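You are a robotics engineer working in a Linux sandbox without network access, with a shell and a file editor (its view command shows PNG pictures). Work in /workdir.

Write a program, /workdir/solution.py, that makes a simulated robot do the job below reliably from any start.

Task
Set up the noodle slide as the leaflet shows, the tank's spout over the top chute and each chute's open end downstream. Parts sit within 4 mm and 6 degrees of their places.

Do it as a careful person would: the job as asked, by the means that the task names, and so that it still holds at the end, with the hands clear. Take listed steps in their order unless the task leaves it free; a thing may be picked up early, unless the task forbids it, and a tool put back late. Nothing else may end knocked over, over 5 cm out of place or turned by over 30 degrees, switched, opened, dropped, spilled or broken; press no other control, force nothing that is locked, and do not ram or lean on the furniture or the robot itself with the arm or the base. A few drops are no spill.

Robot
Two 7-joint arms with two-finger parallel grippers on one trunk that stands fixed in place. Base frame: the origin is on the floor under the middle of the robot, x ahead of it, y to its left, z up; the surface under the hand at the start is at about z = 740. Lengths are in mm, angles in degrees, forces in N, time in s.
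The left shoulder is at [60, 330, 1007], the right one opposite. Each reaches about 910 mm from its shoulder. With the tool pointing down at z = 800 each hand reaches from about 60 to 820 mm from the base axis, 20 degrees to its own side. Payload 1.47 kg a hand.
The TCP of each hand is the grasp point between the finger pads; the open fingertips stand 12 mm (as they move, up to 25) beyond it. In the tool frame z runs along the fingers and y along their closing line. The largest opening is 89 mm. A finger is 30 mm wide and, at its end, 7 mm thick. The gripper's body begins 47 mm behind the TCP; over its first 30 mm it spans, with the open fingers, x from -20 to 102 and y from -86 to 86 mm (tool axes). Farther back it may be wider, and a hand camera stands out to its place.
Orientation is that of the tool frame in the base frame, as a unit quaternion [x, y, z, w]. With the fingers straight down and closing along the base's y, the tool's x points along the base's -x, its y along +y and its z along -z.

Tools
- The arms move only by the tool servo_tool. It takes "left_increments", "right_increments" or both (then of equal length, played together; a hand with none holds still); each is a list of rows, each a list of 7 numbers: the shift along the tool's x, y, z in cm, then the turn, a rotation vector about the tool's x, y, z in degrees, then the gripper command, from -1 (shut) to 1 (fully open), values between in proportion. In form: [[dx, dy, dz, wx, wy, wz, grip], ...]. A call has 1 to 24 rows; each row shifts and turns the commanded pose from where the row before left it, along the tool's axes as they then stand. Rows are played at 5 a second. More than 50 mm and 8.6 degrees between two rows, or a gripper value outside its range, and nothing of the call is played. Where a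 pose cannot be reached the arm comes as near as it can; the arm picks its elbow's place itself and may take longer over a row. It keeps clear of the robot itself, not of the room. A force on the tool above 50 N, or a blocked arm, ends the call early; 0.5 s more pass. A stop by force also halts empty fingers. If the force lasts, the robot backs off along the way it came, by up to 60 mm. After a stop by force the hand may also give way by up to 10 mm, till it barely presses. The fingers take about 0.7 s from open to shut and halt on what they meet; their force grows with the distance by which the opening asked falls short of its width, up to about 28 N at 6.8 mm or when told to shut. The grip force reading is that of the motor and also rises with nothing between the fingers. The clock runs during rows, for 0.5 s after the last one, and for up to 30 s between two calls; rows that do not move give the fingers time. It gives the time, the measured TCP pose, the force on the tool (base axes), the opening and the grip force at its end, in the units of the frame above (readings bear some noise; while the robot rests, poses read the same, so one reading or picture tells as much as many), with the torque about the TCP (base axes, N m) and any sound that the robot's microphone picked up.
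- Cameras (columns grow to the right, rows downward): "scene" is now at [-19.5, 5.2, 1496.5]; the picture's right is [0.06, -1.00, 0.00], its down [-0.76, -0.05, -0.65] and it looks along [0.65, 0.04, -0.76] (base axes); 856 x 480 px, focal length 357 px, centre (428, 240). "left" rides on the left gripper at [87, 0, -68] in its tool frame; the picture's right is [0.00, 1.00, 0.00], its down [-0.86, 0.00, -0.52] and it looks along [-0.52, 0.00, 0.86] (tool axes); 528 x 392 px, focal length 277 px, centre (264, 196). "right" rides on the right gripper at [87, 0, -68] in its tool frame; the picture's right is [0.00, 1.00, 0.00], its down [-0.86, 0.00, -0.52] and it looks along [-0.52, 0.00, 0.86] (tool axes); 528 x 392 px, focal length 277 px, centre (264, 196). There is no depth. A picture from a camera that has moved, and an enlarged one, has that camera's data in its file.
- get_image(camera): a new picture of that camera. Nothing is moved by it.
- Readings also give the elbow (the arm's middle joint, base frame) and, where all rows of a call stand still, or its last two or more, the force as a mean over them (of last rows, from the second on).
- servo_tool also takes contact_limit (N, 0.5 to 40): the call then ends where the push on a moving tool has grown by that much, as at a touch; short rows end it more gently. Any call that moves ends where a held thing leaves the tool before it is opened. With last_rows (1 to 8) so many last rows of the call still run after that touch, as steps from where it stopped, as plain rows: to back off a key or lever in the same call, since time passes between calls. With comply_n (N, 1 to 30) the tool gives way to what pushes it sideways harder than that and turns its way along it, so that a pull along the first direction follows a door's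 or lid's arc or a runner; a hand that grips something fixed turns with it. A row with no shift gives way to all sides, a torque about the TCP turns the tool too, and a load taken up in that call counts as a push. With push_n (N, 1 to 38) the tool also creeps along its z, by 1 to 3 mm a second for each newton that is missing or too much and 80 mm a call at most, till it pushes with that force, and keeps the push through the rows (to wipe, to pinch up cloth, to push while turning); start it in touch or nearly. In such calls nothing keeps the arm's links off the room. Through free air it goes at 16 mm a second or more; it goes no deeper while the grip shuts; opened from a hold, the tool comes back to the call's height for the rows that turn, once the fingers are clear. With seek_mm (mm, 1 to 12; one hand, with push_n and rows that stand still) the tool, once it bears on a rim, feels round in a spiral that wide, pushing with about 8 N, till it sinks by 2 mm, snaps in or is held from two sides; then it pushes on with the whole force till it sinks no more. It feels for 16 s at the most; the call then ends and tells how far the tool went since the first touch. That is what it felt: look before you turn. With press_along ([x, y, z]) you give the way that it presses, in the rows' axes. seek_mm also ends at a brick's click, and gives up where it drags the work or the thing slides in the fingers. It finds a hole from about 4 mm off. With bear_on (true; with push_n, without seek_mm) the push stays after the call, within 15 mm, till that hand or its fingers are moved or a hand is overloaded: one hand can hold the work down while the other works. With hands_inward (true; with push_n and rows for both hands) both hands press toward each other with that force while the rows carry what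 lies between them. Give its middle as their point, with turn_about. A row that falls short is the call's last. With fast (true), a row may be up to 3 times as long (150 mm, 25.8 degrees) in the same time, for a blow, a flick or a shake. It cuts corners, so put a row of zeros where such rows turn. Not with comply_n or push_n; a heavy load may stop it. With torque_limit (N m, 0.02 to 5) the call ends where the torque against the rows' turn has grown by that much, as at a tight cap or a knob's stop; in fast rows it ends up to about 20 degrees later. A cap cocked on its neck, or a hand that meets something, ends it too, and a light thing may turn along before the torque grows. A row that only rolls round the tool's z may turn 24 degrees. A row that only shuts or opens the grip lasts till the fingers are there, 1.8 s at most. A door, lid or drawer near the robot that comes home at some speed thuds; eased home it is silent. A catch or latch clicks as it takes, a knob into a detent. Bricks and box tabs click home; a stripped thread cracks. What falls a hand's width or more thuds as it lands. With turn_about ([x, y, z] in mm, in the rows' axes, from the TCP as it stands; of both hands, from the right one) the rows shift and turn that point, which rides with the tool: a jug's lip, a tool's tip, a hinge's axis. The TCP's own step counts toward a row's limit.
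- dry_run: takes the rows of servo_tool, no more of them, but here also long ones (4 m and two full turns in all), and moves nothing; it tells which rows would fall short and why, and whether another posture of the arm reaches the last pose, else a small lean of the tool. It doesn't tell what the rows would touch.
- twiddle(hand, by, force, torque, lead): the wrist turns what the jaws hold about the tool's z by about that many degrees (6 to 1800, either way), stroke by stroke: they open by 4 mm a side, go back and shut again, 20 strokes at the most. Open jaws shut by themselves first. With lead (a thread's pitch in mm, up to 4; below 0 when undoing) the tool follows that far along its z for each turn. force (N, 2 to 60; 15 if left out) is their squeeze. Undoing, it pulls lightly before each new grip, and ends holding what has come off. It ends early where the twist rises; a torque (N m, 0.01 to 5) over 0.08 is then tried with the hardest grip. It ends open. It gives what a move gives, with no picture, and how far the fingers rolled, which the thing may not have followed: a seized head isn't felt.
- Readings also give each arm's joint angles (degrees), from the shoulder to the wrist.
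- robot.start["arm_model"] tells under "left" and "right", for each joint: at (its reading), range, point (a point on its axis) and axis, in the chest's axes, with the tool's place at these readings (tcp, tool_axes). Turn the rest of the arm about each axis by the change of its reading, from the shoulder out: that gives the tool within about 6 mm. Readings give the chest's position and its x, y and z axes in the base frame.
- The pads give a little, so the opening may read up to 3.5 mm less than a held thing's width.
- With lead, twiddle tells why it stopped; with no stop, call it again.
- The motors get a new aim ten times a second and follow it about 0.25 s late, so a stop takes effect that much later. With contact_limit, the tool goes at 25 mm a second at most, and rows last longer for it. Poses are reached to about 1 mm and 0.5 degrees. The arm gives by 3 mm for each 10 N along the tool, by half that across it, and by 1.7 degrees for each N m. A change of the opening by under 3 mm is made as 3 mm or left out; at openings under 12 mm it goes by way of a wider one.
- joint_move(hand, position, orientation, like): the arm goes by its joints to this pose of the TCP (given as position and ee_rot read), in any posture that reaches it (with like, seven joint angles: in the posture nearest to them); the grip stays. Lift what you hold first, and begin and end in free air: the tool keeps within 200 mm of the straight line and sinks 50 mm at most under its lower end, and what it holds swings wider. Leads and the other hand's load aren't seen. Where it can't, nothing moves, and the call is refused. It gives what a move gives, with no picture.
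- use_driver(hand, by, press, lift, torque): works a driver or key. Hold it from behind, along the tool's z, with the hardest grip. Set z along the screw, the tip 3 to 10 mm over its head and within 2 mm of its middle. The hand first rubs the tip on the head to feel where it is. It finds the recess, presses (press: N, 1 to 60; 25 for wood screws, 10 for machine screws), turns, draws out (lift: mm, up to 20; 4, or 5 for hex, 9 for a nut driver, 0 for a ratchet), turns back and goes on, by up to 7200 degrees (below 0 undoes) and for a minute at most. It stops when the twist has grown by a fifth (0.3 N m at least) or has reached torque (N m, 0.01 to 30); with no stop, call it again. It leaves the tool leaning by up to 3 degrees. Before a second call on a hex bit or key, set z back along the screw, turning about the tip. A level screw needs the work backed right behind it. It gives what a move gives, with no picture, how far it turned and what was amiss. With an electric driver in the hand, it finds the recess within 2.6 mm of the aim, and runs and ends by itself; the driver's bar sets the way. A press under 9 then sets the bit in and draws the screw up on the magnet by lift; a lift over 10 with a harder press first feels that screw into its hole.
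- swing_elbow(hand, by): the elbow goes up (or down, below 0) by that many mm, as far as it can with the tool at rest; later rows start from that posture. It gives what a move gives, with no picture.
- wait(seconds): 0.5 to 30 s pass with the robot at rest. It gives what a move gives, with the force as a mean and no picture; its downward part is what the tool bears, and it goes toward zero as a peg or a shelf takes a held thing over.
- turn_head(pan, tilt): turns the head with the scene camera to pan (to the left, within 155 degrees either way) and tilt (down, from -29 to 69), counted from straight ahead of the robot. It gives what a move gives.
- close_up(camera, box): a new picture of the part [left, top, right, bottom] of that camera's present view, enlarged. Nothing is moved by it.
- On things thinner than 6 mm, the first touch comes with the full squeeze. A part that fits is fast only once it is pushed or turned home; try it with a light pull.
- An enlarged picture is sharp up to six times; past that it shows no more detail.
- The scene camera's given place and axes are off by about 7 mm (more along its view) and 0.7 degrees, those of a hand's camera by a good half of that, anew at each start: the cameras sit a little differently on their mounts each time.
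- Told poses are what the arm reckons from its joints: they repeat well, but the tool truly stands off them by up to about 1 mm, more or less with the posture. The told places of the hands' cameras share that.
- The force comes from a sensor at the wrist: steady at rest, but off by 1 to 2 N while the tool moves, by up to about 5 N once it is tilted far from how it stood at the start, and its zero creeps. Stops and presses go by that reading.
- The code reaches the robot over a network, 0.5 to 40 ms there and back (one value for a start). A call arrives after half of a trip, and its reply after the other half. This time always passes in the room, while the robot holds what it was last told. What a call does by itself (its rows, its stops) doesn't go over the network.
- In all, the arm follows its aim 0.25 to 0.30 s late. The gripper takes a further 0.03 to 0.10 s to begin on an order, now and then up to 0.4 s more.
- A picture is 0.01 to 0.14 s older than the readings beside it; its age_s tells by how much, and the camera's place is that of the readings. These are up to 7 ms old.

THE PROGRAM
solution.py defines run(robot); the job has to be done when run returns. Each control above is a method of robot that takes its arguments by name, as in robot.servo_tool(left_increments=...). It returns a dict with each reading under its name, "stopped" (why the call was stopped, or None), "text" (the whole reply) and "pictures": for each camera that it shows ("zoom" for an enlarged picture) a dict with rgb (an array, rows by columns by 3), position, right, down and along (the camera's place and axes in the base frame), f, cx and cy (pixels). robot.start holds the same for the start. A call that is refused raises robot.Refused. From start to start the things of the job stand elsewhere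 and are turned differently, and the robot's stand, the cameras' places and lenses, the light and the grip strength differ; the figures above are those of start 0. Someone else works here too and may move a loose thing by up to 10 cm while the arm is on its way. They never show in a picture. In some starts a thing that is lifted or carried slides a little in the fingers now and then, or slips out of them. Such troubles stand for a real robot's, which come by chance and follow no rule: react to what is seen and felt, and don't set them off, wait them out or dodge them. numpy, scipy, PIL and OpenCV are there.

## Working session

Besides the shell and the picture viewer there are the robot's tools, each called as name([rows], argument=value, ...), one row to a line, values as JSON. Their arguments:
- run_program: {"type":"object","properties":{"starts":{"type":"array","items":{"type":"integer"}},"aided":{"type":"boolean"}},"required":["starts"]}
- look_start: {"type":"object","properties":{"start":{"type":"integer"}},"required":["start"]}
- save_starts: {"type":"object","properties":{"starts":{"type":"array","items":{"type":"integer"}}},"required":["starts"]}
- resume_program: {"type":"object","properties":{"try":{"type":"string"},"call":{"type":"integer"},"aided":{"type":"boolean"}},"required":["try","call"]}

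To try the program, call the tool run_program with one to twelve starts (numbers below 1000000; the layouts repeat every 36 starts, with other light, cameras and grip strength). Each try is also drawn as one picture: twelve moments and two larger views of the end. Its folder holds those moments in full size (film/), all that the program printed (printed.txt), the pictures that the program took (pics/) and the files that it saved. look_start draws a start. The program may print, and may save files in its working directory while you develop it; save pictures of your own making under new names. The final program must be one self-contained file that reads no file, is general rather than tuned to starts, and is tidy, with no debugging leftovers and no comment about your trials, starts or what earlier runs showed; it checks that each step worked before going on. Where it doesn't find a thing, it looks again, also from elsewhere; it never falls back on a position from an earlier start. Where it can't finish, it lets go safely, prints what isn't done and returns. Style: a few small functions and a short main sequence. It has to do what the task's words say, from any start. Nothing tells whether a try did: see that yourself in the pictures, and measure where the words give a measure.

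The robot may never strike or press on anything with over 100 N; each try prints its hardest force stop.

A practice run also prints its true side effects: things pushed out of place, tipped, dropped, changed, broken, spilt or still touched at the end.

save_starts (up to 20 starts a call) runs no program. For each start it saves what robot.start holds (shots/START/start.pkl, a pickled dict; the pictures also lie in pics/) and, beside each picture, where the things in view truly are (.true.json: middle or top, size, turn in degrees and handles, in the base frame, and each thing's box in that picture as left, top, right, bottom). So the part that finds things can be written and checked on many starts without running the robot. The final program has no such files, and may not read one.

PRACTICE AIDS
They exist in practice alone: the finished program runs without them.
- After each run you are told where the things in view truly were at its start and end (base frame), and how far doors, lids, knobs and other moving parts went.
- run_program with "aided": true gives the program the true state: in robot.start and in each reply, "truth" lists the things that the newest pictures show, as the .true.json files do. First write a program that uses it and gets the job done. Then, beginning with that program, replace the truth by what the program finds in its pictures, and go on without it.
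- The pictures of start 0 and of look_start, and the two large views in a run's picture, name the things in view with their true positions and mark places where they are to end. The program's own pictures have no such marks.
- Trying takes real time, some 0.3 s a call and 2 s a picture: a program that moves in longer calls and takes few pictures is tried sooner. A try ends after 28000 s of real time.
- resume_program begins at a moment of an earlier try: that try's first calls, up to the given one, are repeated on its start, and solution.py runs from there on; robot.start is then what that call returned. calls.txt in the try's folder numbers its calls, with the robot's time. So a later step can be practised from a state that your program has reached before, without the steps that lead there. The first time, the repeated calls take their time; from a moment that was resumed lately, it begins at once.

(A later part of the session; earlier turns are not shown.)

```bash
cd /workdir/dev && cat p3*.py p4*.py
```

```text
# ---------------------------------------------------------------- the arms

UPPER_ARM, FOREARM, WRIST_BACK, WRIST_ASIDE, WIDEST = 297.7, 351.2, 247.0, 76.0, 89.0
HOVER = 70.0


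class Trouble(Exception):
    """A step did not go as planned."""


def tool(at, yaw=0, pitch=0, roll=0):
    """Fingers down and the camera toward yaw; pitch swings the fingers toward the camera's side."""
    return frame(at, yaw, -pitch, 180 + roll)


def fingertip(opening):
    """How far the fingers reach beyond the TCP."""
    return np.sqrt(55 ** 2 - (opening / 2 - 9) ** 2) - 29.9


def hand_balls(opening, tip):
    """Spheres (x, y, z, radius) that make up the hand, in the tool's frame."""
    finger = [(x, 3.5, -3.5, 3.5) for x in (-12.5, -6, 0, 6, 12.5)]
    finger += [(x, 6.5, z, 6.5) for x, z in product((-9.5, 0, 9.5), (-14, -24, -34))]
    finger += [(x, y, z, 12) for x in (-6, 6) for y, z in ((12, -46), (20, -60), (29, -74))]
    finger = np.add(finger, (0, opening / 2, tip, 0))
    body = [(0, y, -67, 20) for y in (-32, -16, 0, 16, 32)] + [(0, y, z, 38) for y in (-14, 14) for z in (-100, -130)]
    body += [(0, 0, z, 48) for z in (-170, -205, -240)] + [(90, 0, -78, 26), (68, 0, -115, 20), (48, 0, -148, 22)]
    return np.vstack([finger, finger * (1, -1, 1, 1), body])


class Arm:
    def __init__(self, robot, side):
        self.robot, self.side, self.reply = robot, side, robot.start
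        self.sign = 1 if side == "left" else -1
        self.shoulder = np.array([60.0, 330 * self.sign, 1007])
        self.rest = tool((230, 680 * self.sign, 1150), 64 * self.sign)
        self.camera = Camera(side, (1.5, 1.5, 1, 0.2, 0.2, 0.2))
        self.camera.balance(robot.start["pictures"][side])
        self.error = np.eye(4)  # from where the arm tells it is to where it is
        self.grip = 1.0
        self.load, self.held = None, None  # the thing it has taken, and that thing's pose in the tool's frame

    def reading(self, name):
        return np.array(self.reply[f"{self.side}_{name}"])

    @property
    def pose(self):
        told = frame(self.reading("position"))
        told[:3, :3] = Rotation.from_quat(self.reading("ee_rot")).as_matrix()
        return self.error @ told

    @property
    def opening(self):
        return float(self.reading("gripper_width"))

    @property
    def holding(self):
        return self.grip == -1 and self.opening > 3

    def wrist(self, poses):
        """Where the wrist stands from the shoulder, and the hand's twist from its middle position."""
        x, z = poses[..., :3, 0], poses[..., :3, 2]
        back = poses[..., :3, 3] - WRIST_BACK * z - self.shoulder
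        out = unit(back * (1, 1, 0))
        aside = unit(out - z * (out * z).sum(-1, keepdims=True))
        twist = np.arctan2((np.cross(aside, x) * z).sum(-1), (aside * x).sum(-1))
        return back - WRIST_ASIDE * aside, np.degrees(twist)

    def elbow(self, wrist):
        """Where the raised elbow stands from the shoulder."""
        span = np.clip(norm(wrist, axis=-1, keepdims=True), 60, 648)
        along = (span ** 2 + UPPER_ARM ** 2 - FOREARM ** 2) / (2 * span)
        way = unit(wrist)
        return way * along + unit((0, 0, 1) - way * way[..., 2:]) * np.sqrt(UPPER_ARM ** 2 - along ** 2)

    def strain(self, poses):
        """How awkward each pose is; endless if it is out of reach."""
        wrist, twist = self.wrist(poses)
        span, out = norm(wrist, axis=-1), unit(wrist * (1, 1, 0))
        across = -self.sign * np.degrees(np.arctan2(wrist[..., 1], wrist[..., 0]))
        sideways = abs(np.cross(out, poses[..., :3, 2])[..., 2])
        cost = (0.05 * abs(twist) + 0.4 * np.maximum(abs(twist) - 100, 0) + 15 * sideways + 0.5 * np.maximum(across - 40, 0)
                + 0.3 * np.maximum(span - 600, 0) + 0.3 * np.maximum(200 - span, 0))
        return np.where((span < 642) & (span > 140) & (wrist[..., 0] > 0) & (abs(twist) < 140) & (across < 65), cost, np.inf)

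    def balls(self, poses, opening, tip=None):
        """The spheres of the hand and the forearm at each pose."""
        hand = hand_balls(opening, fingertip(opening) if tip is None else tip)
        wrist = self.wrist(poses)[0][:, None]
        forearm = self.shoulder + wrist + (self.elbow(wrist) - wrist) * np.linspace(0, 1, 6)[:, None]
        centres = np.concatenate([apply_all(poses, hand[:, :3]), forearm], axis=1)
        return np.dstack([centres, np.tile(np.r_[hand[:, 3], [58] * 6], (len(poses), 1))])

    def shadow(self):
        """The spheres of the whole arm as it stands."""
        joints = [self.shoulder + self.wrist(self.pose)[0], self.reading("elbow"), self.shoulder]
        links = [(*point, 85) for a, b in pairwise(joints) for point in np.linspace(a, b, 6)]
        return np.vstack([self.balls(self.pose[None], self.opening)[0], links])

    def clearance(self, poses, room, opening, tip=None):
        balls = self.balls(poses, opening, tip)
        return (room.distance(balls[..., :3]).reshape(balls.shape[:2]) - balls[..., 3]).min(1)

    def polar(self, pose):
        """Bearing, distance and height from the shoulder, then yaw from that bearing, pitch and roll."""
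        x, y, z = pose[:3, 3] - self.shoulder
        yaw, pitch, roll = Rotation.from_matrix(pose[:3, :3]).as_euler("ZYX", degrees=True)
        return np.array([heading((x, y)), np.hypot(x, y), z, wrap(yaw - heading((x, y))), -pitch, wrap(roll - 180)])

    def within_reach(self, pose):
        """The pose, drawn in or pushed out as far as the arm needs."""
        out = unit((pose[:3, 3] - self.shoulder) * (1, 1, 0))
        for _ in range(4):
            span = norm(self.wrist(pose)[0])
            pose = frame(out * (np.clip(span, 140, 643) - span)) @ pose
        return pose

    def sweep(self, start, end):
        """Poses that swing round the shoulder from start to end."""
        a, b = self.polar(start), self.polar(end)
        change = abs(b - a)
        steps = max(norm(change[:3] * (max(a[1], b[1]) / 57, 1, 1)) / 40, norm([b[0] + b[3] - a[0] - a[3], *change[4:]]) / 7.5)
        path = []
        for bearing, distance, height, yaw, pitch, roll in np.linspace(a, b, 2 + int(steps))[1:]:
            at = self.shoulder + apply(frame(yaw=bearing), (distance, 0, height))
            path.append(self.within_reach(tool(at, bearing + yaw, pitch, roll)))
        return path

    def route(self, end, room, load=None, margin=35):
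        """The lowest way up, across and down that keeps clear; load is points in the tool's frame."""
        start = self.pose
        for height in np.arange(max(start[2, 3], end[2, 3]), 1300, 20):
            corners = [start, raised(start, height - start[2, 3]), raised(end, height - end[2, 3]), end]
            legs = [self.sweep(a, b) for a, b in pairwise(corners)]
            across = np.array([legs[0][-1], *legs[1]])
            gap = self.clearance(across, room, self.opening).min()
            if load is not None:
                gap = min(gap, room.distance(apply_all(across, load)).min())
            if gap > margin:
                return legs
        raise Trouble("there is no free way")

    def follow(self, path, step=48.0, **options):
        """Goes straight from pose to pose; tells whether nothing stopped it."""
        rows = []
        for a, b in pairwise([self.pose, *path]):
            change = as_six(inv(a) @ b)
            count = 1 + int(max(norm(change[:3]) / step, norm(change[3:]) / 8.4))
            for here, there in pairwise(nudge(change * i / count) for i in range(count + 1)):
                rows.append([*(as_six(inv(here) @ there) / (10, 10, 10, 1, 1, 1)).tolist(), self.grip])
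        for i in range(0, len(rows), 24):
            self.reply = self.robot.servo_tool(**{f"{self.side}_increments": rows[i:i + 24]}, **options)
            if self.reply["stopped"]:
                return False
        return True

    def move(self, path, **options):
        if not self.follow(path, **options):
            raise Trouble(self.reply["stopped"])
        if norm(self.pose[:3, 3] - path[-1][:3, 3]) > 8:
            raise Trouble(f"the {self.side} arm fell short")

    def travel(self, end, room, load=None, margin=35):
        for leg in self.route(end, room, load, margin):
            if norm(as_six(inv(self.pose) @ leg[-1])) > 2:
                self.move(leg)

    def settle(self, pose):
        """Takes out what error is left after a move."""
        for _ in range(3):
            if norm(as_six(inv(self.pose) @ pose) * (1, 1, 0.5, 3, 3, 3)) < 0.4:
                break
            self.move([pose, pose], step=12)

    def stand(self, **options):
        self.reply = self.robot.servo_tool(**{f"{self.side}_increments": [[0, 0, 0, 0, 0, 0, self.grip]]}, **options)

    def open_to(self, opening):
        self.grip = float(np.clip(2 * opening / WIDEST - 1, -1, 1))
        self.stand()

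    def feel_way(self):
        """Presses down lightly and feels round till the load sinks into its seat."""
        self.stand(push_n=8, seek_mm=3, press_along=(-self.pose[2, :3]).tolist())

    def rise(self):
        self.follow([self.within_reach(raised(self.pose, height)) for height in (8, 18, 30, 45, HOVER)])

    def unfold(self):
        """Goes from any posture to the rest, with the elbow up and every joint near its middle."""
        if self.pose[2, 3] < 1140:
            self.follow([raised(self.pose, 1180 - self.pose[2, 3])])
        self.reply = self.robot.joint_move(hand=self.side, position=self.rest[:3, 3].tolist(),
                                           orientation=Rotation.from_matrix(self.rest[:3, :3]).as_quat().tolist(),
                                           like=[-64, -15, 0, 102, 0, 93, 0])

    def park(self, room):
        self.travel(self.rest, room)
        if abs(self.reading("joint angles")[2]) > 20:
            self.unfold()

    def look(self, light=1.0):
        self.reply = self.robot.wait(seconds=0.5)
        picture = self.robot.get_image(camera=self.side)["pictures"][self.side]
        view = View(picture, self.camera, self.balls(self.pose[None], self.opening)[0])
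        view.shift, view.light = self.error, light
        return view

    def look_at(self, point, room, yaw=0, pitch=25):
        """Takes a picture of the point from well above all things; yaw counts from the way there."""
        pose = tool(point, heading(point - self.shoulder) + yaw, pitch) @ frame((130, 0, -290))
        pose = self.within_reach(raised(pose, max(1040 - pose[2, 3], 0)))
        while self.clearance(pose[None], room, self.opening)[0] < 40:
            pose = self.within_reach(raised(pose, 20))
        self.travel(pose, room)
        return self.look()


# ---------------------------------------------------------------- the leaflet

@dataclass(eq=False)
class Place:
    """Where a part belongs in the board's frame, how far it sinks into its seat, and what it rests on."""
    kind: Kind
    pose: np.ndarray
    sink: float
    on: tuple = ()


def leaflet_steps():
    """The places in the leaflet's order; within a step the order is free."""
    foot = BOARD_TOP - 18
    black, *red, yellow_a, yellow_b, white_a, white_b = (Place(POSTS[c], frame((x, y, foot)), 18) for c, x, y in HOLES)

    def on_posts(kind, posts, yaw):
        shoulder = np.mean([post.pose[:3, 3] for post in posts], axis=0) + (0, 0, posts[0].kind.height - 8.5)
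        return Place(kind, frame(shoulder, yaw), 8.5, posts)

    pail = Place(PAIL, frame((*PAIL_RING, BOARD_TOP)), 5)
    strainer = Place(STRAINER, raised(pail.pose, 19), 26, (pail,))
    cups = [Place(CUP, frame((*at, BOARD_TOP)), 5) for at in CUP_RINGS]
    tank = on_posts(TANK, (black,), 0)
    return [[pail], [strainer], cups, [white_a, white_b, black, yellow_a, yellow_b, *red],
            [on_posts(LONG_CHUTE, (white_a, white_b), 180)], [on_posts(SHORT_CHUTE, (yellow_a, yellow_b), -90)],
            [on_posts(LONG_CHUTE, tuple(red), 0)], [tank], [Place(LID, raised(tank.pose, 64), 6, (tank,))]]


STEPS = leaflet_steps()
PLACES = [place for step in STEPS for place in step]


# ---------------------------------------------------------------- ways to hold the parts

@dataclass
class Grip:
    """How wide a part is between the pads, how far they open for it, and tool poses in its frame."""
    width: float
    opening: float
    holds: np.ndarray
    costs: np.ndarray


def grip_at(point, width, opening, depth, turns=(0,), rolls=(0,)):
    """The fingers reach past the point by depth or, where there is no room for that, only just."""
    holds, costs = [], []
    for turn, pitch, roll, shallow in product(turns, (0, 12, 25, 38, 55, 70, -15, -30, -45), rolls, (False, True)):
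        back = (10 * np.sign(pitch), 0, 6) if shallow else (0, 0, depth)
        holds.append(frame(yaw=turn) @ tool(point, 0, pitch, roll) @ frame(np.add(back, (0, 0, -fingertip(width)))))
        costs.append(0.3 * abs(pitch) + 1.5 * max(abs(pitch) - 30, 0) + 3 * abs(roll) + 40 * shallow)
    return Grip(width, opening, np.array(holds), np.array(costs))


GRIPS = {PAIL: grip_at((0, 47.4, 36), 7, 32, 12), STRAINER: grip_at((0, 46, 33), 19, 42, 11),
         CUP: grip_at((0, 0, 44), 55, 76, 16), LID: grip_at((0, 0, 22), 16, 40, 7.5),
         TANK: grip_at((0, 0, 56), 52, 72, 18, range(0, 360, 15)),
         **{kind: grip_at((0, 0, 42), 44, 64, 19, (0, 180), (0, -8, 8)) for kind in (LONG_CHUTE, SHORT_CHUTE)},
         **{kind: grip_at((0, 0, kind.height - 25), 24, 42, 18) for kind in POSTS.values()}}


def ways(arm, thing, others, failures=(), held=None):
    """For each hold on the thing, or the one it is held by, the best tool pose to come down to, and its cost."""
    grip = GRIPS[thing.kind]
    holds, costs = (grip.holds, grip.costs) if held is None else (inv(held)[None], [0])
    spins = np.array([frame(yaw=yaw) for yaw in range(0, 1 if thing.kind.period else 360, 15)])
    poses = (thing.pose @ spins @ holds[:, None]).reshape(-1, 4, 4)
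    costs = np.maximum(arm.strain(poses), arm.strain(raised(poses, HOVER))) + np.repeat(costs, len(spins)) / 2
    for failed in failures:
        costs += 30 * (abs(poses - failed)[:, :3, :3].max((1, 2)) < 0.3) * (norm(thing.middle - failed[:3, 3]) < 130)
    tried = np.flatnonzero(np.isfinite(costs) & (poses[:, 2, 2] < -0.3))
    near = [other for other in others if norm(other.middle - thing.middle) < other.kind.radius + 450]
    gaps = np.full((2, len(poses)), -1.0)
    for gap, room in zip(gaps, (Room([thing] if held is None else []), Room(near))):
        gap[tried] = 99
        for lift in (0, 15, 32, 50, HOVER):
            gap[tried] = np.minimum(gap[tried], arm.clearance(raised(poses[tried], lift), room, grip.opening, fingertip(grip.width)))
            tried = tried[gap[tried] > 1]
    costs += 2 * np.maximum(12 - gaps[1], 0) + 10 * np.maximum(5 - gaps[1], 0) + np.where(gaps.min(0) > 1, 0, np.inf)
    best = costs.reshape(-1, len(spins)).argmin(1) + len(spins) * np.arange(len(holds))
    return poses[best], costs[best]


@dataclass
class Move:
    """An arm takes a thing at a tool pose and brings it to a goal, where it sinks so far into its seat."""
    cost: float
    arm: Arm
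    thing: Thing
    take: np.ndarray
    goal: np.ndarray
    sink: float


def join(thing, takes, leaves, goal, sink):
    """The cheapest move made of each arm's ways to take the thing and to leave it."""
    moves = []
    for arm in takes:
        costs = takes[arm][1] + leaves[arm][1]
        moves.append(Move(costs.min(), arm, thing, takes[arm][0][costs.argmin()], goal, sink))
    return min(moves, key=lambda move: move.cost)
```

```bash
cd /workdir/dev && cat p5*.py p6*.py devlog.py
```

```text
# ---------------------------------------------------------------- knowing the table

FIXTURES = [BOARD, LEAFLET, RACK, TIN]
SEARCH_ORDER = [*FIXTURES, LONG_CHUTE, SHORT_CHUTE, PAIL, STRAINER, CUP, *list(POSTS.values())[::-1], TANK, LID]
LOOKOUTS = [("right", 750, -280), ("left", 720, 480), ("right", 470, -380), ("left", 450, 520), ("left", 750, 100),
            ("right", 400, 0)]


def overlaps(thing, others):
    return np.mean(Room(others).distance(apply(thing.pose, thing.kind.spots[:, :3])) < 2) > 0.25


def misplacement(thing, pose):
    """How far, in mm and in degrees, the thing is from that pose."""
    axes = (2, 0) if thing.kind.period else (2,)
    return (norm(thing.middle - Thing(thing.kind, pose).middle),
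            max(angle_between(thing.pose[:3, axis], pose[:3, axis]) for axis in axes))


class Bench:
    """The robot, and what it knows of the things on the table."""

    def __init__(self, robot):
        self.robot, self.things, self.failures = robot, [], []
        self.arms = {side: Arm(robot, side) for side in ("left", "right")}
        self.camera = Camera("scene", (0.7, 0.7, 0.5, 0, 0, 0.1))
        self.camera.balance(robot.start["pictures"]["scene"])
        self.overview = None
        self.ground = []  # points where things have stood, so there is table between them

    def all(self, kind):
        return [thing for thing in self.things if thing.kind is kind]

    def others(self, thing):
        return [other for other in self.things if other is not thing]

    @property
    def board(self):
        return self.all(BOARD)[0]

    def missing(self, kind):
        return max(sum(place.kind is kind for place in PLACES), 1) - len(self.all(kind))

    def occupant(self, place):
        """The part that sits in this place, if any."""
        for thing in self.all(place.kind):
            shift, turn = misplacement(thing, self.board.pose @ place.pose)
            if shift < 3.3 and turn < 4.5:
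                return thing
        return None

    def seat(self, place):
        """The place's pose, following the parts that it rests on."""
        pose = self.board.pose @ place.pose
        for support in filter(self.occupant, place.on):
            top = (0, 0, support.kind.height)
            off = apply(self.occupant(support).pose, top) - apply(self.board.pose @ support.pose, top)
            pose = frame(off * (1, 1, 0) / len(place.on)) @ pose
        return pose

    def close_up(self, point, zoom=1000):
        """A part of the scene camera's view, with zoom as its focal length."""
        half = self.overview.size / 2 * self.overview.focal / zoom
        centre = np.clip(self.overview.project(np.array(point, float)), half, self.overview.size - half)
        reply = self.robot.close_up(camera="scene", box=np.r_[centre - half, centre + half].astype(int).tolist())
        return View(reply["pictures"]["zoom"], self.camera, np.vstack([arm.shadow() for arm in self.arms.values()]))

    def tiles(self):
        return [self.close_up((x, y, z)) for (x, z), y in product(((430, TABLE), (780, 840)), (-390, 60, 510))]

    def park(self):
        for arm in self.arms.values():
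            arm.park(Room(self.things))

    def lookouts(self):
        """Pictures by the hands' cameras, one place after another."""
        for side, x, y in LOOKOUTS:
            yield self.use(self.arms[side]).look_at(np.array((x, y, TABLE)), Room(self.things))

    def use(self, arm):
        """Gets the other arm out of the way, and this one out of an awkward posture."""
        for other in self.arms.values():
            if other is not arm or abs(arm.reading("joint angles")[2]) > 80:
                other.park(Room(self.things))
        return arm

    def get_ready(self):
        """Finds the board and learns from it how the three cameras sit on their mounts."""
        for arm in self.arms.values():
            arm.unfold()
        self.robot.turn_head(pan=0, tilt=50)
        self.overview = View(self.robot.get_image(camera="scene")["pictures"]["scene"], self.camera)
        loose, turns = (20, 20, 10, 1, 1, 5), [frame(yaw=yaw) for yaw in range(0, 360, 4)]
        for view in chain([self.overview], self.lookouts()):
            found = [refit([view], Thing(BOARD, pose), [], loose)
                     for pose in guesses(view, BOARD, turns, grid(300, 500, 8, (600, 60, TABLE)), 4)]
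            seen = max(found, key=lambda thing: thing.support, default=None)
            if seen and seen.support > 0.5:
                break
        else:
            raise Trouble("the board is not to be found")
        seen = refit([self.close_up(seen.middle, 1300)], seen, [], loose)
        board = Thing(BOARD, frame((*seen.pose[:2, 3], TABLE), heading(seen.pose[:3, 0])))
        self.things = [board]
        self.search(LEAFLET, [self.overview], [self.overview])
        views = [self.use(arm).look_at(board.middle + (0, aside * arm.sign, 0), Room(self.things), yaw * arm.sign, pitch)
                 for arm in self.arms.values() for aside, yaw, pitch in ((90, 100, 0), (0, 0, 35), (0, -100, 0))]

        def place(x, match):
            mount = nudge(x[6:12] if match.view.camera.name == "left" else x[12:18])
            return board.pose @ nudge(x[:6]), frame(x[18 + 3 * views.index(match.view):][:3]) @ match.view.told @ mount

        freedom = (15, 15, 0, 0, 0, 2, *(5, 5, 5, 0.6, 0.6, 0.6) * 2, *[0.3] * 3 * len(views))
        x = solve(matches_for(views, board, []), place, freedom, (25, 16, 10, 6, 3, 2, 1.2))
        board.pose = board.pose @ nudge(x[:6])
        self.arms["left"].camera.error, self.arms["right"].camera.error = nudge(x[6:12]), nudge(x[12:18])
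        if seen.support > 0.5:
            self.camera.error = inv(self.overview.told) @ board.pose @ inv(seen.pose) @ self.overview.told
        self.things = [board]

    def footholds(self, step):
        """Free points all over the table; on the board and in the rack where they lie over those."""
        points = grid(420, 760, step, (650, 60, TABLE))
        for thing in self.things:
            near = np.flatnonzero(abs(points[:, :2] - thing.pose[:2, 3]).max(1) < thing.kind.radius)
            inside = near[Room([thing]).distance(points[near] * (1, 1, 0) + (0, 0, TABLE + 22), table=False) < 4]
            if thing.kind in (BOARD, RACK):
                points[inside, 2] += BOARD_TOP if thing.kind is BOARD else 6
            else:
                points = np.delete(points, inside, axis=0)
        return points

    def candidates(self, kind, view, shifts):
        turns = [frame(yaw=yaw) for yaw in range(0, kind.period or 1, 6)]
        for pose in guesses(view, kind, turns, shifts, 8 if kind.period else 5, 3 if kind.radius < 50 else 5):
            if kind in (LONG_CHUTE, SHORT_CHUTE):
                fine = [frame(yaw=heading(pose[:3, 0]) + yaw + flip) for yaw in range(-6, 7, 2) for flip in (0, 180)]
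                yield from guesses(view, kind, fine, np.float32(apply(pose, grid(45, 7.5, 2.5))), 2, 2.5)
            else:
                yield pose

    def search(self, kind, views, fresh):
        """Looks for missing things of this kind in the fresh pictures, and judges them by all."""
        while self.missing(kind):
            shifts = self.footholds(4 if kind.radius < 50 else 6)
            poses = [pose for view in fresh for pose in self.candidates(kind, view, shifts)]
            poses += [board.pose @ place.pose for board in self.all(BOARD) for place in PLACES if place.kind is kind]
            found = [refit(views, Thing(kind, pose), self.things, (8, 8, 1, 0, 0, 5 * bool(kind.period)), (8, 4, 2, 1.2))
                     for pose in poses if not overlaps(Thing(kind, pose), self.things)]
            best = max((thing for thing in found if not overlaps(thing, self.things)), key=lambda t: t.certainty, default=None)
            if best is None or best.certainty < (0.3 if kind in FIXTURES else 0.5):
                return
            self.things.append(best)

    def check(self, views):
        """Forgets the things that are no longer where they were."""
        for thing in list(self.things):
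            seen = refit(views, thing, self.others(thing), (4, 4, 1, 0, 0, 2 * bool(thing.kind.period)), (5, 3, 2, 1.2))
            if seen.in_sight >= 40 and seen.likeness < 0.25:
                self.things.remove(thing)
            elif seen.certainty > 0.5 and norm(seen.middle - thing.middle) > 2.5:
                thing.pose = seen.pose

    def survey(self, views=()):
        """Brings the knowledge of the table up to date, looking from further places while a part is missing."""
        self.park()
        tiles = self.tiles()
        views = [*tiles, *views]
        self.check(tiles)
        for fresh in chain([views[:]], ([view] for view in self.lookouts())):
            views += [view for view in fresh if view not in views]
            for kind in filter(self.missing, SEARCH_ORDER):
                self.search(kind, views, fresh)
            if not any(self.missing(kind) for kind in SEARCH_ORDER if kind is not TIN):
                break
        if not self.all(BOARD):
            raise Trouble("the board is not to be found")
        self.ground += [thing.pose[:2, 3] for thing in self.things]


# ---------------------------------------------------------------- choosing the next move

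def options(bench, thing, instead_of):
    return {arm: ways(arm, thing, bench.others(instead_of), bench.failures) for arm in bench.arms.values()}


def free_spots(bench, thing, near):
    """Poses on the table, among the other things, where the thing could be set down; the nearest first."""
    hull, room = cv2.convexHull(np.float32(bench.ground)), Room(bench.others(thing))
    points = [p for p in grid(300, 600, 40, (550, 0, TABLE)) if cv2.pointPolygonTest(hull, p[:2].tolist(), True) > 0]
    poses = (frame(p, yaw) for p in sorted(points, key=lambda p: norm(p[:2] - near[:2]))
             for yaw in range(0, thing.kind.period or 1, 90))
    skin = thinned(thing.kind.skin, 150) * (1, 1, 0)
    return (pose for pose in poses if min(room.distance(apply(pose, skin) + (0, 0, z), table=False).min() for z in (10, 60)) > 30)


def choose(bench, step):
    """The best move for a step: straight to a place or, if no arm can do that well, to a spot on the way."""
    placed = [bench.occupant(place) for place in PLACES]
    open_places = [place for place in step if not bench.occupant(place)]
    takes = {thing: options(bench, thing, thing) for kind in {place.kind for place in open_places}
             for thing in bench.all(kind) if thing not in placed}
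    pairs = [(thing, place, options(bench, Thing(place.kind, bench.seat(place)), thing))
             for place in open_places for thing in takes if thing.kind is place.kind]
    if not pairs:
        raise Trouble(f"no {open_places[0].kind.name} is to be found")
    moves = [join(thing, takes[thing], leaves, bench.seat(place), place.sink) for thing, place, leaves in pairs]
    for move, (_, place, _) in zip(moves, pairs):
        move.cost += 6 * open_places.index(place)
    best = min(moves, key=lambda move: move.cost)
    for thing, place, leaves in pairs[:2] if best.cost > 100 else []:
        for pose in islice(free_spots(bench, thing, (400, 0)), 0, 48, 3):
            between = options(bench, Thing(thing.kind, pose), thing)
            move = join(thing, takes[thing], between, pose, 0)
            move.cost += join(thing, between, leaves, pose, 0).cost + 30
            best = min(best, move, key=lambda move: move.cost)
    if not np.isfinite(best.cost):
        raise Trouble(f"no hand can bring the {best.thing.kind.name} to its place")
    return best


# ---------------------------------------------------------------- moving a part

def follow_thing(bench, arm, thing, freedom):
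    """Fits a resting thing anew in the hand's picture; returns how far it was off."""
    seen = refit([arm.look()], thing, bench.others(thing), (freedom, freedom, 0.7, 0, 0, freedom / 2 * bool(thing.kind.period)))
    if seen.in_sight >= 12 and seen.likeness < 0.4:
        bench.things.remove(thing)
        raise Trouble(f"the {thing.kind.name} is not where it was")
    off, thing.pose = norm(seen.middle - thing.middle), seen.pose
    return off


def take(bench, move):
    """Takes the thing and lifts it clear."""
    arm, thing, grip = bench.use(move.arm), move.thing, GRIPS[move.thing.kind]
    hold, arm.error = inv(thing.pose) @ move.take, np.eye(4)
    arm.open_to(grip.opening)
    arm.travel(raised(move.take, HOVER), Room(bench.things))
    follow_thing(bench, arm, thing, 6)
    arm.move([raised(thing.pose @ hold, 48), thing.pose @ hold], step=10, contact_limit=6)
    if follow_thing(bench, arm, thing, 2) > 6:
        raise Trouble(f"the {thing.kind.name} has moved")
    if abs((inv(arm.pose) @ thing.pose @ hold)[1, 3]) > 1:
        arm.move([thing.pose @ hold] * 2, step=5)
    arm.open_to(0)
    if abs(arm.opening - grip.width) > 4.5:
        arm.open_to(grip.opening)
        raise Trouble(f"the fingers did not close on the {thing.kind.name}")
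    arm.load, arm.held = thing, inv(arm.pose) @ thing.pose
    arm.move([raised(arm.pose, 32)], step=10)


def both_views(bench, arm, thing):
    """Pictures of the thing by the hand's camera and the head's, each set right by the board in it."""
    arm.error = np.eye(4)
    views, board = [arm.look(), bench.close_up(thing.middle, 1400)], bench.board
    for view, tip in zip(views, (1, 0)):
        freedom = (1, 1, tip, tip / 4, tip / 4, 0.4)
        seen = refit([view], board, bench.others(board), freedom, (5, 3, 2, 1.2), frame(thing.middle))
        if seen.in_sight > 30 and seen.support > 0.6:
            view.shift = board.pose @ inv(seen.pose)
    arm.error = views[0].shift
    return views


def measure_load(bench, arm):
    """Finds in the pictures how the thing now sits in the fingers."""
    thing = arm.load
    thing.pose = arm.pose @ arm.held
    views = both_views(bench, arm, thing)
    freedom = (2, 2, 2, 5, 4, 2) if thing.kind in (PAIL, STRAINER) else (3, 1, 3, 1.5, 4, 1.5)
    fits = []
    for swing, slide in product((0, 7, -7, 15, -15, 25, -25, 38, -38), (0, 10)):
        start = raised(arm.pose, -slide) @ frame(pitch=swing) @ arm.held
        fits.append(refit(views, Thing(thing.kind, start), bench.others(thing), freedom, (9, 6, 4, 3, 2, 1.2), arm.pose))
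        if fits[0].likeness > 0.7:
            break
    seen = max(fits, key=lambda fit: fit.likeness)
    if seen.likeness < 0.3 or not arm.holding:
        raise Trouble(f"the {thing.kind.name} is not seen in the hand")
    thing.pose, arm.held = seen.pose, inv(arm.pose) @ seen.pose


def carry(bench, arm, goal, height):
    """Brings the load to that height over its goal; returns the goal, turned as suits the hand if it is round."""
    thing, others = arm.load, bench.others(arm.load)
    (pose,), (cost,) = ways(arm, Thing(thing.kind, goal), others, held=arm.held)
    if not np.isfinite(cost):
        raise Trouble(f"the {thing.kind.name} cannot be set down as it is held")
    arm.travel(raised(pose, height), Room(others), apply(arm.held, thing.kind.skin), 20)
    return pose @ arm.held


def line_up(bench, arm, goal, height):
    """Holds the load straight over its goal, as the pictures show it."""
    for _ in range(5):
        measure_load(bench, arm)
        shift, turn = misplacement(arm.load, raised(goal, height))
        if shift > 15 or turn > 10:
            goal = carry(bench, arm, goal, height)
            continue
        arm.settle(raised(goal, height) @ inv(arm.held))
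        if shift < 2 and turn < 1.5:
            break
    return goal


def seat(bench, arm, goal, sink):
    """Lowers the load till it rests at its goal."""
    thing, goal = arm.load, carry(bench, arm, goal, sink + 8)
    for _ in range(4):
        goal = line_up(bench, arm, goal, sink + 8)
        arm.follow([raised(goal, -3) @ inv(arm.held)], step=2.5, contact_limit=5)
        if sink > 8 and arm.holding and (arm.pose @ arm.held)[2, 3] - goal[2, 3] > 2.5:
            arm.feel_way()
        if not arm.holding:
            raise Trouble(f"the {thing.kind.name} slipped out")
        thing.pose = arm.pose @ arm.held
        if thing.pose[2, 3] - goal[2, 3] < 2.5:
            return
        arm.move([raised(arm.pose, goal[2, 3] + sink + 8 - thing.pose[2, 3])], step=10)
    raise Trouble(f"the {thing.kind.name} does not go into its seat")


def let_go(arm):
    arm.open_to(GRIPS[arm.load.kind].opening)
    arm.load = None
    arm.rise()


def transfer(bench, move):
    arm, thing = move.arm, move.thing
    take(bench, move)
    measure_load(bench, arm)
    seat(bench, arm, move.goal, move.sink)
    let_go(arm)
    freedom = (2, 2, 2, 2, 2, 2 * bool(thing.kind.period))
    seen = refit(both_views(bench, arm, thing), thing, bench.others(thing), freedom, (5, 3, 2, 1.2))
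    if seen.likeness < 0.4:
        bench.things.remove(thing)
        raise Trouble(f"the {thing.kind.name} did not stay")
    thing.pose = seen.pose


def free_hand(bench, arm):
    """Sets down on the table whatever the hand still holds, and draws the hand up."""
    thing = arm.load
    if thing and arm.holding:
        for pose in islice(free_spots(bench, thing, arm.pose[:3, 3]), 60):
            if ways(arm, Thing(thing.kind, pose), bench.others(thing), held=arm.held)[1][0] < 40:
                with suppress(Trouble):
                    seat(bench, arm, pose, 0)
                    return let_go(arm)
                break
    if thing and arm.holding:
        arm.follow([raised(arm.pose, TABLE - arm.pose[2, 3])], step=5, contact_limit=4)
        let_go(arm)
    else:
        arm.load = None
        arm.rise()
    if thing:
        bench.things.remove(thing)


# ---------------------------------------------------------------- the job

def next_step(bench):
    return next((step for step in STEPS if not all(map(bench.occupant, step))), None)


def build(bench):
    """Makes move after move in the leaflet's order, looking the table over after a mishap and at the end."""
    bench.survey()
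    troubles = 0
    for _ in range(22):
        if not next_step(bench) or troubles > 4:
            return
        move = choose(bench, next_step(bench))
        try:
            transfer(bench, move)
            if not next_step(bench):
                bench.survey()
        except (Trouble, bench.robot.Refused) as trouble:
            print(trouble)
            troubles += 1
            free_hand(bench, move.arm)
            bench.survey([move.arm.look()])


def run(robot):
    bench = Bench(robot)
    try:
        bench.get_ready()
        build(bench)
    except (Trouble, robot.Refused) as trouble:
        print(trouble)
    with suppress(Trouble, robot.Refused):
        bench.park()
    undone = [place.kind.name for place in PLACES if not (bench.all(BOARD) and bench.occupant(place))]
    print("Not in place: " + ", ".join(undone) if undone else "The noodle slide is set up.")


# ---- development logging (not part of the final program)
import pickle, time, traceback
np.set_printoptions(precision=2, suppress=True, linewidth=170)
_LOG = open('log.txt', 'w')
_print = print
def log(*a):
    _LOG.write(' '.join(map(str, a)) + '\n'); _LOG.flush()
def print(*a):
    log('PRINT', *a); _print(*a)
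class Spy:
    def __init__(s, robot):
        s._r = robot; s.start = robot.start; s.Refused = robot.Refused; s.calls = []; s.last = robot.start; s.prev = None
    def __getattr__(s, name):
        def call(**k):
            r = getattr(s._r, name)(**k)
            s.calls.append((name, k, r))
            if 'left_position' in r:
                s.last = r
                side = k.get('hand') or ('left' if 'left_increments' in k else 'right')
                rows = k.get(side + '_increments', [])
                log('  c%d t=%.1f %s n=%d %s' % (len(s.calls), r['t'], name[:5], len(rows), side[0]), r[side + '_position'], 'q', np.round(r[side + '_joint angles']).astype(int), 'F', r[side + '_ft_force'], 'w', r[side + '_gripper_width'], {a: b for a, b in k.items() if 'incr' not in a and name == 'servo_tool'} or '', (r['stopped'] or '')[:90], r.get('sound') or '', ('TEXT '+r['text'][:400].replace('\n',' ')) if 'seek_mm' in k else '')
            else:
                log('  c%d' % len(s.calls), name, k if name != 'dry_run' else r['text'][:300])
            if 'truth' in r:
                cur = {(t['name'], tuple(t['centre']), t['yaw'], t['tilt']) for t in r['truth']}
                if s.prev is not None and cur - s.prev: log('      T', sorted(cur - s.prev))
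                s.prev = cur if s.prev is None or len(cur) >= 16 else s.prev | cur
            return r
        return call
import sys
_refit = refit
def refit(views, thing, others, freedom, *a, **k):
    r = _refit(views, thing, others, freedom, *a, **k)
    who = sys._getframe(1).f_code.co_name
    if who not in ('search', '<listcomp>', '<genexpr>') and not (who == 'check' and r.likeness > .5 and norm(r.middle - thing.middle) < 2):
        ax = a[1] if len(a) > 1 else frame(thing.middle)
        FITS.append(dict(who=who, call=len(SPY.calls), kind=thing.kind.name, start=thing.pose.copy(), pose=r.pose.copy(), others=[(t.kind.name, t.pose.copy()) for t in others], views=[(v.call, v.shift.copy(), v.camera.name, v.camera.error.copy(), v.balls) for v in views], args=(freedom, a, k), likeness=r.likeness))
        log('    FIT%d' % (len(FITS) - 1), who, thing.kind.name, 'sup %.2f n%d' % (r.support, r.in_sight), np.round(r.colours, 1), 'd', as_six(inv(ax) @ r.pose @ inv(thing.pose) @ ax), 'at', r.pose[:3, 3].round(1), 'tilt %.1f' % tilt(r.pose))
    return r
_choose = choose
def choose(bench, step):
    global BENCH
    BENCH = bench
    m = _choose(bench, step)
    STATES.append((len(SPY.calls), [(t.kind.name, t.pose) for t in bench.things], {c.name: (c.gains, c.error) for c in [bench.camera] + [a.camera for a in bench.arms.values()]}))
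    log('MOVE', m.thing.kind.name, m.arm.side, 'cost %.0f' % m.cost, 'sink', m.sink, m.arm.polar(m.take).round(), m.goal[:3,3].round(1), 'cpu %.0f' % time.process_time())
    return m
STATES = []; FITS = []
_init = View.__init__
def init(self, *a):
    _init(self, *a); self.call = len(SPY.calls)
View.__init__ = init
_run = run
def run(robot):
    global SPY
    SPY = Spy(robot); t0 = time.process_time()
    try:
        _run(SPY)
    except Exception:
        log(traceback.format_exc()); _print(traceback.format_exc()[-1500:])
    finally:
        log('cpu', time.process_time() - t0)
        pickle.dump(FITS, open('fits.pkl', 'wb'))
        pickle.dump(STATES, open('states.pkl', 'wb'))
        pickle.dump([('start', {}, robot.start)] + SPY.calls, open('log.pkl', 'wb'))
```

View /workdir/start0/pics/000_scene.png

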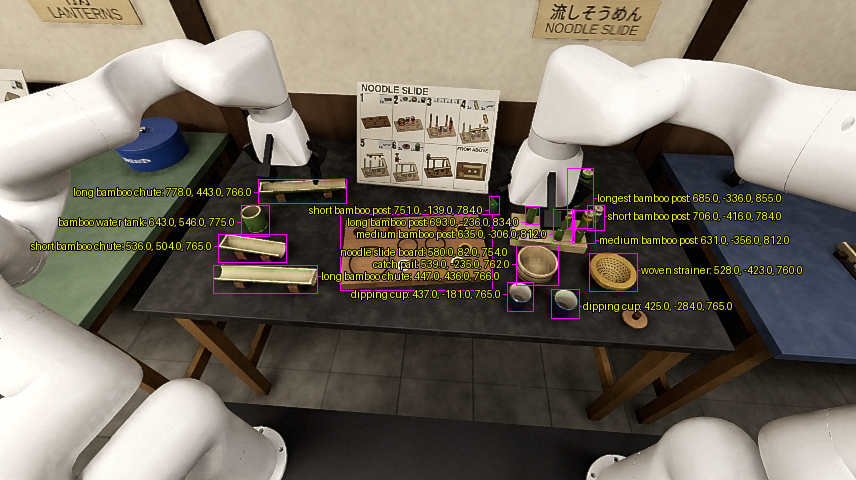

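```bash
cd /workdir/dev && cat tl.py t9.py t2.py t6.py t7.py t19.py t14.py t15.py; ls ../runs | tail -30
```

```text
"test helpers"
import pickle,json,glob,time,sys
import numpy as np,cv2
np.set_printoptions(precision=2,suppress=True,linewidth=170)
from mont import mont
for f in sorted(glob.glob('/workdir/dev/p[0-9]_*.py')):exec(compile(open(f).read(),f,'exec'),globals())
NAMES={'noodle slide board':BOARD,'short bamboo post':POSTS['white'],'medium bamboo post':POSTS['yellow'],'long bamboo post':POSTS['red'],'longest bamboo post':POSTS['black'],'long bamboo chute':LONG_CHUTE,'short bamboo chute':SHORT_CHUTE,'catch pail':PAIL,'woven strainer':STRAINER,'dipping cup':CUP,'bamboo water tank':TANK,'tank lid':LID}
def true_things(tr):
    out=[]
    for t in tr:
        if t['name'] not in NAMES:continue
        k=NAMES[t['name']];T=frame([*t['centre'][:2],t['foot_top_z'][0]],t['yaw'])
        if k is TANK:T=T@frame((-17.5,0,0))
        out.append(Thing(k,T))
    return out
def start_truth(st):
    th={}
    for c in ['scene','left','right']:
        for t in json.load(open(f'/workdir/shots/{st}/pics/000_{c}.true.json'))['things']:th[(t['name'],tuple(t['centre']))]=t
    return true_things(th.values())
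def load(run,st):
    L=pickle.load(open(f'/workdir/runs/{run}/log.pkl','rb'));S=pickle.load(open(f'/workdir/shots/{st}/start.pkl','rb'))
    cams={n:Camera(n) for n in('scene','left','right')}
    for n,c in cams.items():c.balance(S['pictures'][n])
    V=[];last=S
    for n,k,r in L:
        if 'left_position' in r:last=r
        if n in('get_image','close_up'):
            v=View(list(r['pictures'].values())[0],cams[k['camera']]);v.reply=last;V.append(v)
    return V,cams
def draw(v,things,others=(),k=1):
    im=cv2.resize(v.rgb.clip(0,255).astype(np.uint8),None,fx=k,fy=k,interpolation=cv2.INTER_CUBIC)
    for t in things:
        for m in matches_for([v],t,[o for o in list(things)+list(others) if o is not t]):
            for p in v.project(apply(t.pose,m.edges[:,:3])):cv2.circle(im,tuple((((p+.5)*k-.5)*16).astype(int).tolist()),18,(255,0,255),-1,cv2.LINE_AA,4)
    return im

class FakeRobot:
    def __init__(s,start):s.start=start
def load2(run,lo=0,hi=99999):
    L=pickle.load(open(f'/workdir/runs/{run}/log.pkl','rb'));S=L[0][2]
    arms={n:Arm(FakeRobot(S),n) for n in('left','right')};sc=Camera('scene',(0.7, 0.7, 0.5, 0, 0, 0.1));sc.balance(S['pictures']['scene'])
    V=[];last=S
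    for i,(n,k,r) in enumerate(L):
        if 'left_position' in r:last=r
        if n in('get_image','close_up') and lo<=i<=hi:
            for a in arms.values():a.reply=last
            c=k['camera'];pic=list(r['pictures'].values())[0]
            if c=='scene':v=View(pic,sc,np.vstack([a.shadow() for a in arms.values()]))
            else:a=arms[c];v=View(pic,a.camera,a.balls(a.pose[None],a.opening)[0])
            v.reply=last;v.call=i;v.truth=r.get('truth');V.append(v)
    return V,arms,sc
from tl import *
KINDS={k.name:k for k in SEARCH_ORDER}
def load3(run,lo=0,hi=99999):
    V,arms,sc=load2(run,lo,hi);S=pickle.load(open(f'/workdir/runs/{run}/states.pkl','rb'))
    for c in [sc]+[a.camera for a in arms.values()]:c.error=S[0][2][c.name][1]
    return V,arms,sc,S
def things_at(S,call):
    s=[s for s in S if s[0]<=call][-1];return [Thing(KINDS[n],p) for n,p in s[1]]
def crop(v,t,oth,half=75,draw_=True,size=300):
    c=v.project(t.middle);k=v.focal/norm(t.middle-v.pose[:3,3]);h=half*k;K=size/2/h
    M=np.array([[K,0,size/2-K*c[0]],[0,K,size/2-K*c[1]]]);im=cv2.warpAffine(v.rgb.clip(0,255).astype(np.uint8),M,(size,size),flags=cv2.INTER_CUBIC)
    if draw_:
      for m in matches_for([v],t,oth):
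        for p in v.project(apply(t.pose,m.edges[:,:3])):cv2.circle(im,tuple(((M@np.r_[p,1])*16).astype(int).tolist()),16,(255,0,255),-1,cv2.LINE_AA,4)
    return im
if __name__=="__main__":
    V,arms,sc,S=load3('009_start0')
    out=[]
    for v in V:
        if S[1][0]<v.call<S[3][0] and v.truth:
            t=[t for t in v.truth if t['name']=='woven strainer']
            if not t:continue
            t=t[0];th=Thing(STRAINER,frame(np.array(t['centre'])-(0,0,20)))
            print(v.call,v.camera.name,t['centre'],t['tilt'])
            out.append(crop(v,th,[],80,size=400))
    mont(out[:16],'/workdir/pics/m.png',4)
from tl import *
import collections
def calibrate(views, board):
    cameras=list(dict.fromkeys(v.camera for v in views))
    def place(x,m):
        v=m.view;i=6+6*cameras.index(v.camera);return board.pose@nudge(x[:6]),v.told@nudge(x[i:i+6])
    q=0;x=solve(matches_for(views,board,[]),place,(15,15,0,0,0,2)+(5,5,5,.6,.6,.6)*2,(25,16,10,6,3,2,1.2))
    for i,c in enumerate(cameras):c.error=nudge(x[6+6*i:12+6*i])
    return board.pose@nudge(x[:6]),q,x[6:]
def prep(st,verbose=False):
    V,arms,sc=load2(f'008_start{st}');T=start_truth(st);B=[t for t in T if t.kind is BOARD][0];tiles=V[1:7]
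    p=refit(tiles,Thing(BOARD,B.pose),[],(20,20,10,1,1,5),(25,16,10,6,3,2,1.2)).pose
    b=Thing(BOARD,frame((*p[:2,3],TABLE),heading(p[:3,0])))
    b.pose,q,x=calibrate(V[7:10]+V[13:16],b)
    if verbose:print('   ',round(q,2),x,as_six(inv(B.pose)@b.pose))
    sc.error=inv(V[0].told)@b.pose@inv(p)@V[0].told
    return V,T,b
if __name__=='__main__':
  stats=collections.defaultdict(list)
  for st in range(10):
    V,T,b=prep(st,True)
    for t in T:
      for tag,vs in(('s',V[1:7]),('h',V[7:])):
        oth=[o for o in T if o is not t]
        pose,q=refit(vs,t,oth,(5,5,0,0,0,3),(5,3,2,1.2))
        for v in vs:
            m=t.kind.spots;P=apply(pose,m[:,:3]);r,cc,_=v.pixels(P);e=v.pose[:3,3]-P
            ok=v.shows(P,Room(T))&((m[:,3:6]@pose[:3,:3].T*e).sum(1)>.25*norm(e,axis=1))
            for i in np.flatnonzero(ok):
                x=v.rgb[r[i],cc[i]]+4;stats[(list(COLOURS)[int(m[i,6])],t.kind.name.split()[-1],tag)].append([np.log(x[0]/x[1]),np.log(x[2]/x[1]),x.mean()-4])
  for k in sorted(stats):print(k,len(stats[k]),*np.percentile(stats[k],[5,50,95],axis=0).T)
"offline planner test on true layouts, with things found in the data"
from t2 import *
def bench_from(st):
    V,T,b=prep(st);S=pickle.load(open(f'/workdir/shots/{st}/start.pkl','rb'))
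    B=Bench(FakeRobot(S));B.things=[b];tiles=V[1:7];t0=time.time();views=list(tiles)
    for fresh in [tiles]+[[V[i]] for i in (17,11,16,10,12,18)]:
        views+=[v for v in fresh if v not in views]
        for kind in filter(B.missing,SEARCH_ORDER):B.search(kind,views,fresh)
        m=[k.name for k in SEARCH_ORDER if B.missing(k)]
        if not m:break
        print('   missing',m)
    s=''
    for c in B.things[1:]:
        e=min([(norm(t.pose[:2,3]-c.pose[:2,3]),abs(wrap(heading(t.pose[:3,0])-heading(c.pose[:3,0])))*bool(c.kind.period)) for t in T if t.kind is c.kind],default=(0,0))
        s+=' %s %.2f e%.0f/%.0f'%(''.join(w[0]+w[-1] for w in c.kind.name.split()),c.certainty,*e)
    print(st,'%.1fs'%(time.time()-t0),s)
    pickle.dump([(t.kind.name,t.pose) for t in B.things],open(f'things{st}.pkl','wb'))
    return B
if __name__=='__main__':
  for st in map(int,sys.argv[1:]):bench_from(st)
"offline planner test"
from tl import *
KINDS={k.name:k for k in SEARCH_ORDER}
def world(st):
    S=pickle.load(open(f'/workdir/shots/{st}/start.pkl','rb'));B=Bench(FakeRobot(S))
    B.things=[Thing(KINDS[n],p) for n,p in pickle.load(open(f'things{st}.pkl','rb'))];B.ground=[t.pose[:2,3] for t in B.things];return B
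def plan_all(B):
    s=''
    for _ in range(25):
        step=next_step(B)
        if not step:break
        t0=time.time()
        try:m=choose(B,step)
        except Trouble as e:s+=' !!%s'%e;break
        a,b=m.arm.polar(m.take),m.arm.polar(m.leave)
        goal=m.leave@inv(m.take)@m.thing.pose
        s+=' %s%s:%s c%.0f(p%.0f %.0f>%.0f)'%('' if m.sink else 'RELAY ',''.join(w[0]+w[-1] for w in m.thing.kind.name.split()),m.arm.side[0],m.cost,a[4],a[3],b[3])
        m.thing.pose=goal
    return s
if __name__=='__main__':
  for st in map(int,sys.argv[1:]):
    t0=time.time();s=plan_all(world(st));print(st,'%.0fs'%(time.time()-t0),s)
"benchmark of in-hand fits on run 010"
from t9 import *
import collections
def cases():
    out=[]
    for st in (0,1,2,3,4,5):
        run=f'010_start{st}';V,arms,sc,S=load3(run,45,470)
        for v,w in zip(V,V[1:]):
            if v.camera.name!='scene' and w.camera.name=='scene' and w.call==v.call+1 and v.truth:
                a=arms[v.camera.name];a.reply=v.reply;th=things_at(S,v.call)
                T=[t for t in v.truth if t['name'] in NAMES and norm(np.array(t['centre'])[:2]-a.pose[:2,3])<75 and t['name']!='noodle slide board']
                if not T or v.reply[v.camera.name+'_grasp_force']<5:continue
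                t=max(T,key=lambda t:-norm(np.array(t['centre'][:2])-a.pose[:2,3])+.3*t['centre'][2]);k=NAMES[t['name']]
                if abs(a.opening-GRIPS[k].width)>4:continue
                # others: truth where it is known
                known=[x for x in true_things(w.truth) if norm(x.middle-t['centre'])>6 and x.kind is not BOARD]
                oth=[o for o in th if o.kind in FIXTURES]+known
                v.light=.35;v.likeness;w.likeness;v.likeness=v.likeness.astype(np.float16);w.likeness=w.likeness.astype(np.float16)
                out.append((st,v,w,a.pose,k,np.array(t['centre']),t['tilt'],oth))
        del V
    return out
def bench(C,kinds,free,reaches=(6,4,3,2,1.2),verbose=False):
    rng=np.random.default_rng(0);E=collections.defaultdict(list)
    for st,v,w,ap,k,c,tl_,oth in C:
        if not any(n in k.name for n in kinds):continue
        h=k.height+(2 if k is STRAINER else 0)
        P=frame(c-(0,0,h/2)+rng.normal(0,1,3));board=[o for o in oth if o.kind is BOARD]
        r=refit([v,w],Thing(k,P),oth,free,reaches,ap,anchors=board)
        tb=[x for x in true_things(w.truth) if x.kind is BOARD][0]
        e=apply(r.pose,(0,0,h/2))-c-(board[0].middle-tb.middle)
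        E[k.name.split()[-1]].append([*e,tilt(r.pose)-tl_,r.support,r.likeness])
        if verbose:print(st,v.call,k.name,e,'tilt %.1f/%d sup %.2f n%d'%(tilt(r.pose),tl_,r.support,r.in_sight),np.round(r.colours,1),as_six(r.shift@frame(c))[:3]-c)
    for k,e in E.items():e=np.array(e);print(k,len(e),'rms',np.sqrt((e[:,:4]**2).mean(0)),'max',abs(e[:,:4]).max(0),'sup/like min',e[:,4:].min(0),'mean',e[:,4:].mean(0))
if __name__=='__main__':
    C=cases()
    bench(C,['post'],(3,1,3,1.5,4,1.5),verbose=True)
    bench(C,['cup'],(3,1,3,1.5,4,1.5));bench(C,['pail','strainer'],(2,2,2,5,4,2),(9,6,4,3,2,1.2))
from t9 import *
for st in range(6):
    S=pickle.load(open(f'/workdir/runs/010_start{st}/states.pkl','rb'));T=start_truth(st);B=[t for t in T if t.kind is BOARD][0]
    b=S[0][1][0][1];print(st,'board err',as_six(inv(B.pose)@b),{k:as_six(v[1]) for k,v in S[0][2].items()})
from t9 import *
for st in (3,5,0):
    V,arms,sc,S=load3(f'010_start{st}',0,40);b=Thing(BOARD,S[0][1][0][1]);print(st)
    for v in V:
        if v.camera.name!='scene':
            r=refit([v],b,[],(3,3,3,1,1,1),(5,3,2,1.2));r0=refit([v],b,[],(0,0,0,0,0,0),(1.2,))
            print('  ',v.call,v.camera.name,'sup %.2f / %.2f'%(r0.support,r.support),r.in_sight,as_six(r.pose@inv(b.pose)@frame(b.middle))[3:],r.middle-b.middle)
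002_start1
003_start0
004_start0
005_start0
006_start0
008_start0
008_start1
008_start2
008_start3
008_start4
008_start5
008_start6
008_start7
008_start8
008_start9
009_start0
009_start4
010_start0
010_start1
010_start2
010_start3
010_start4
010_start5
```

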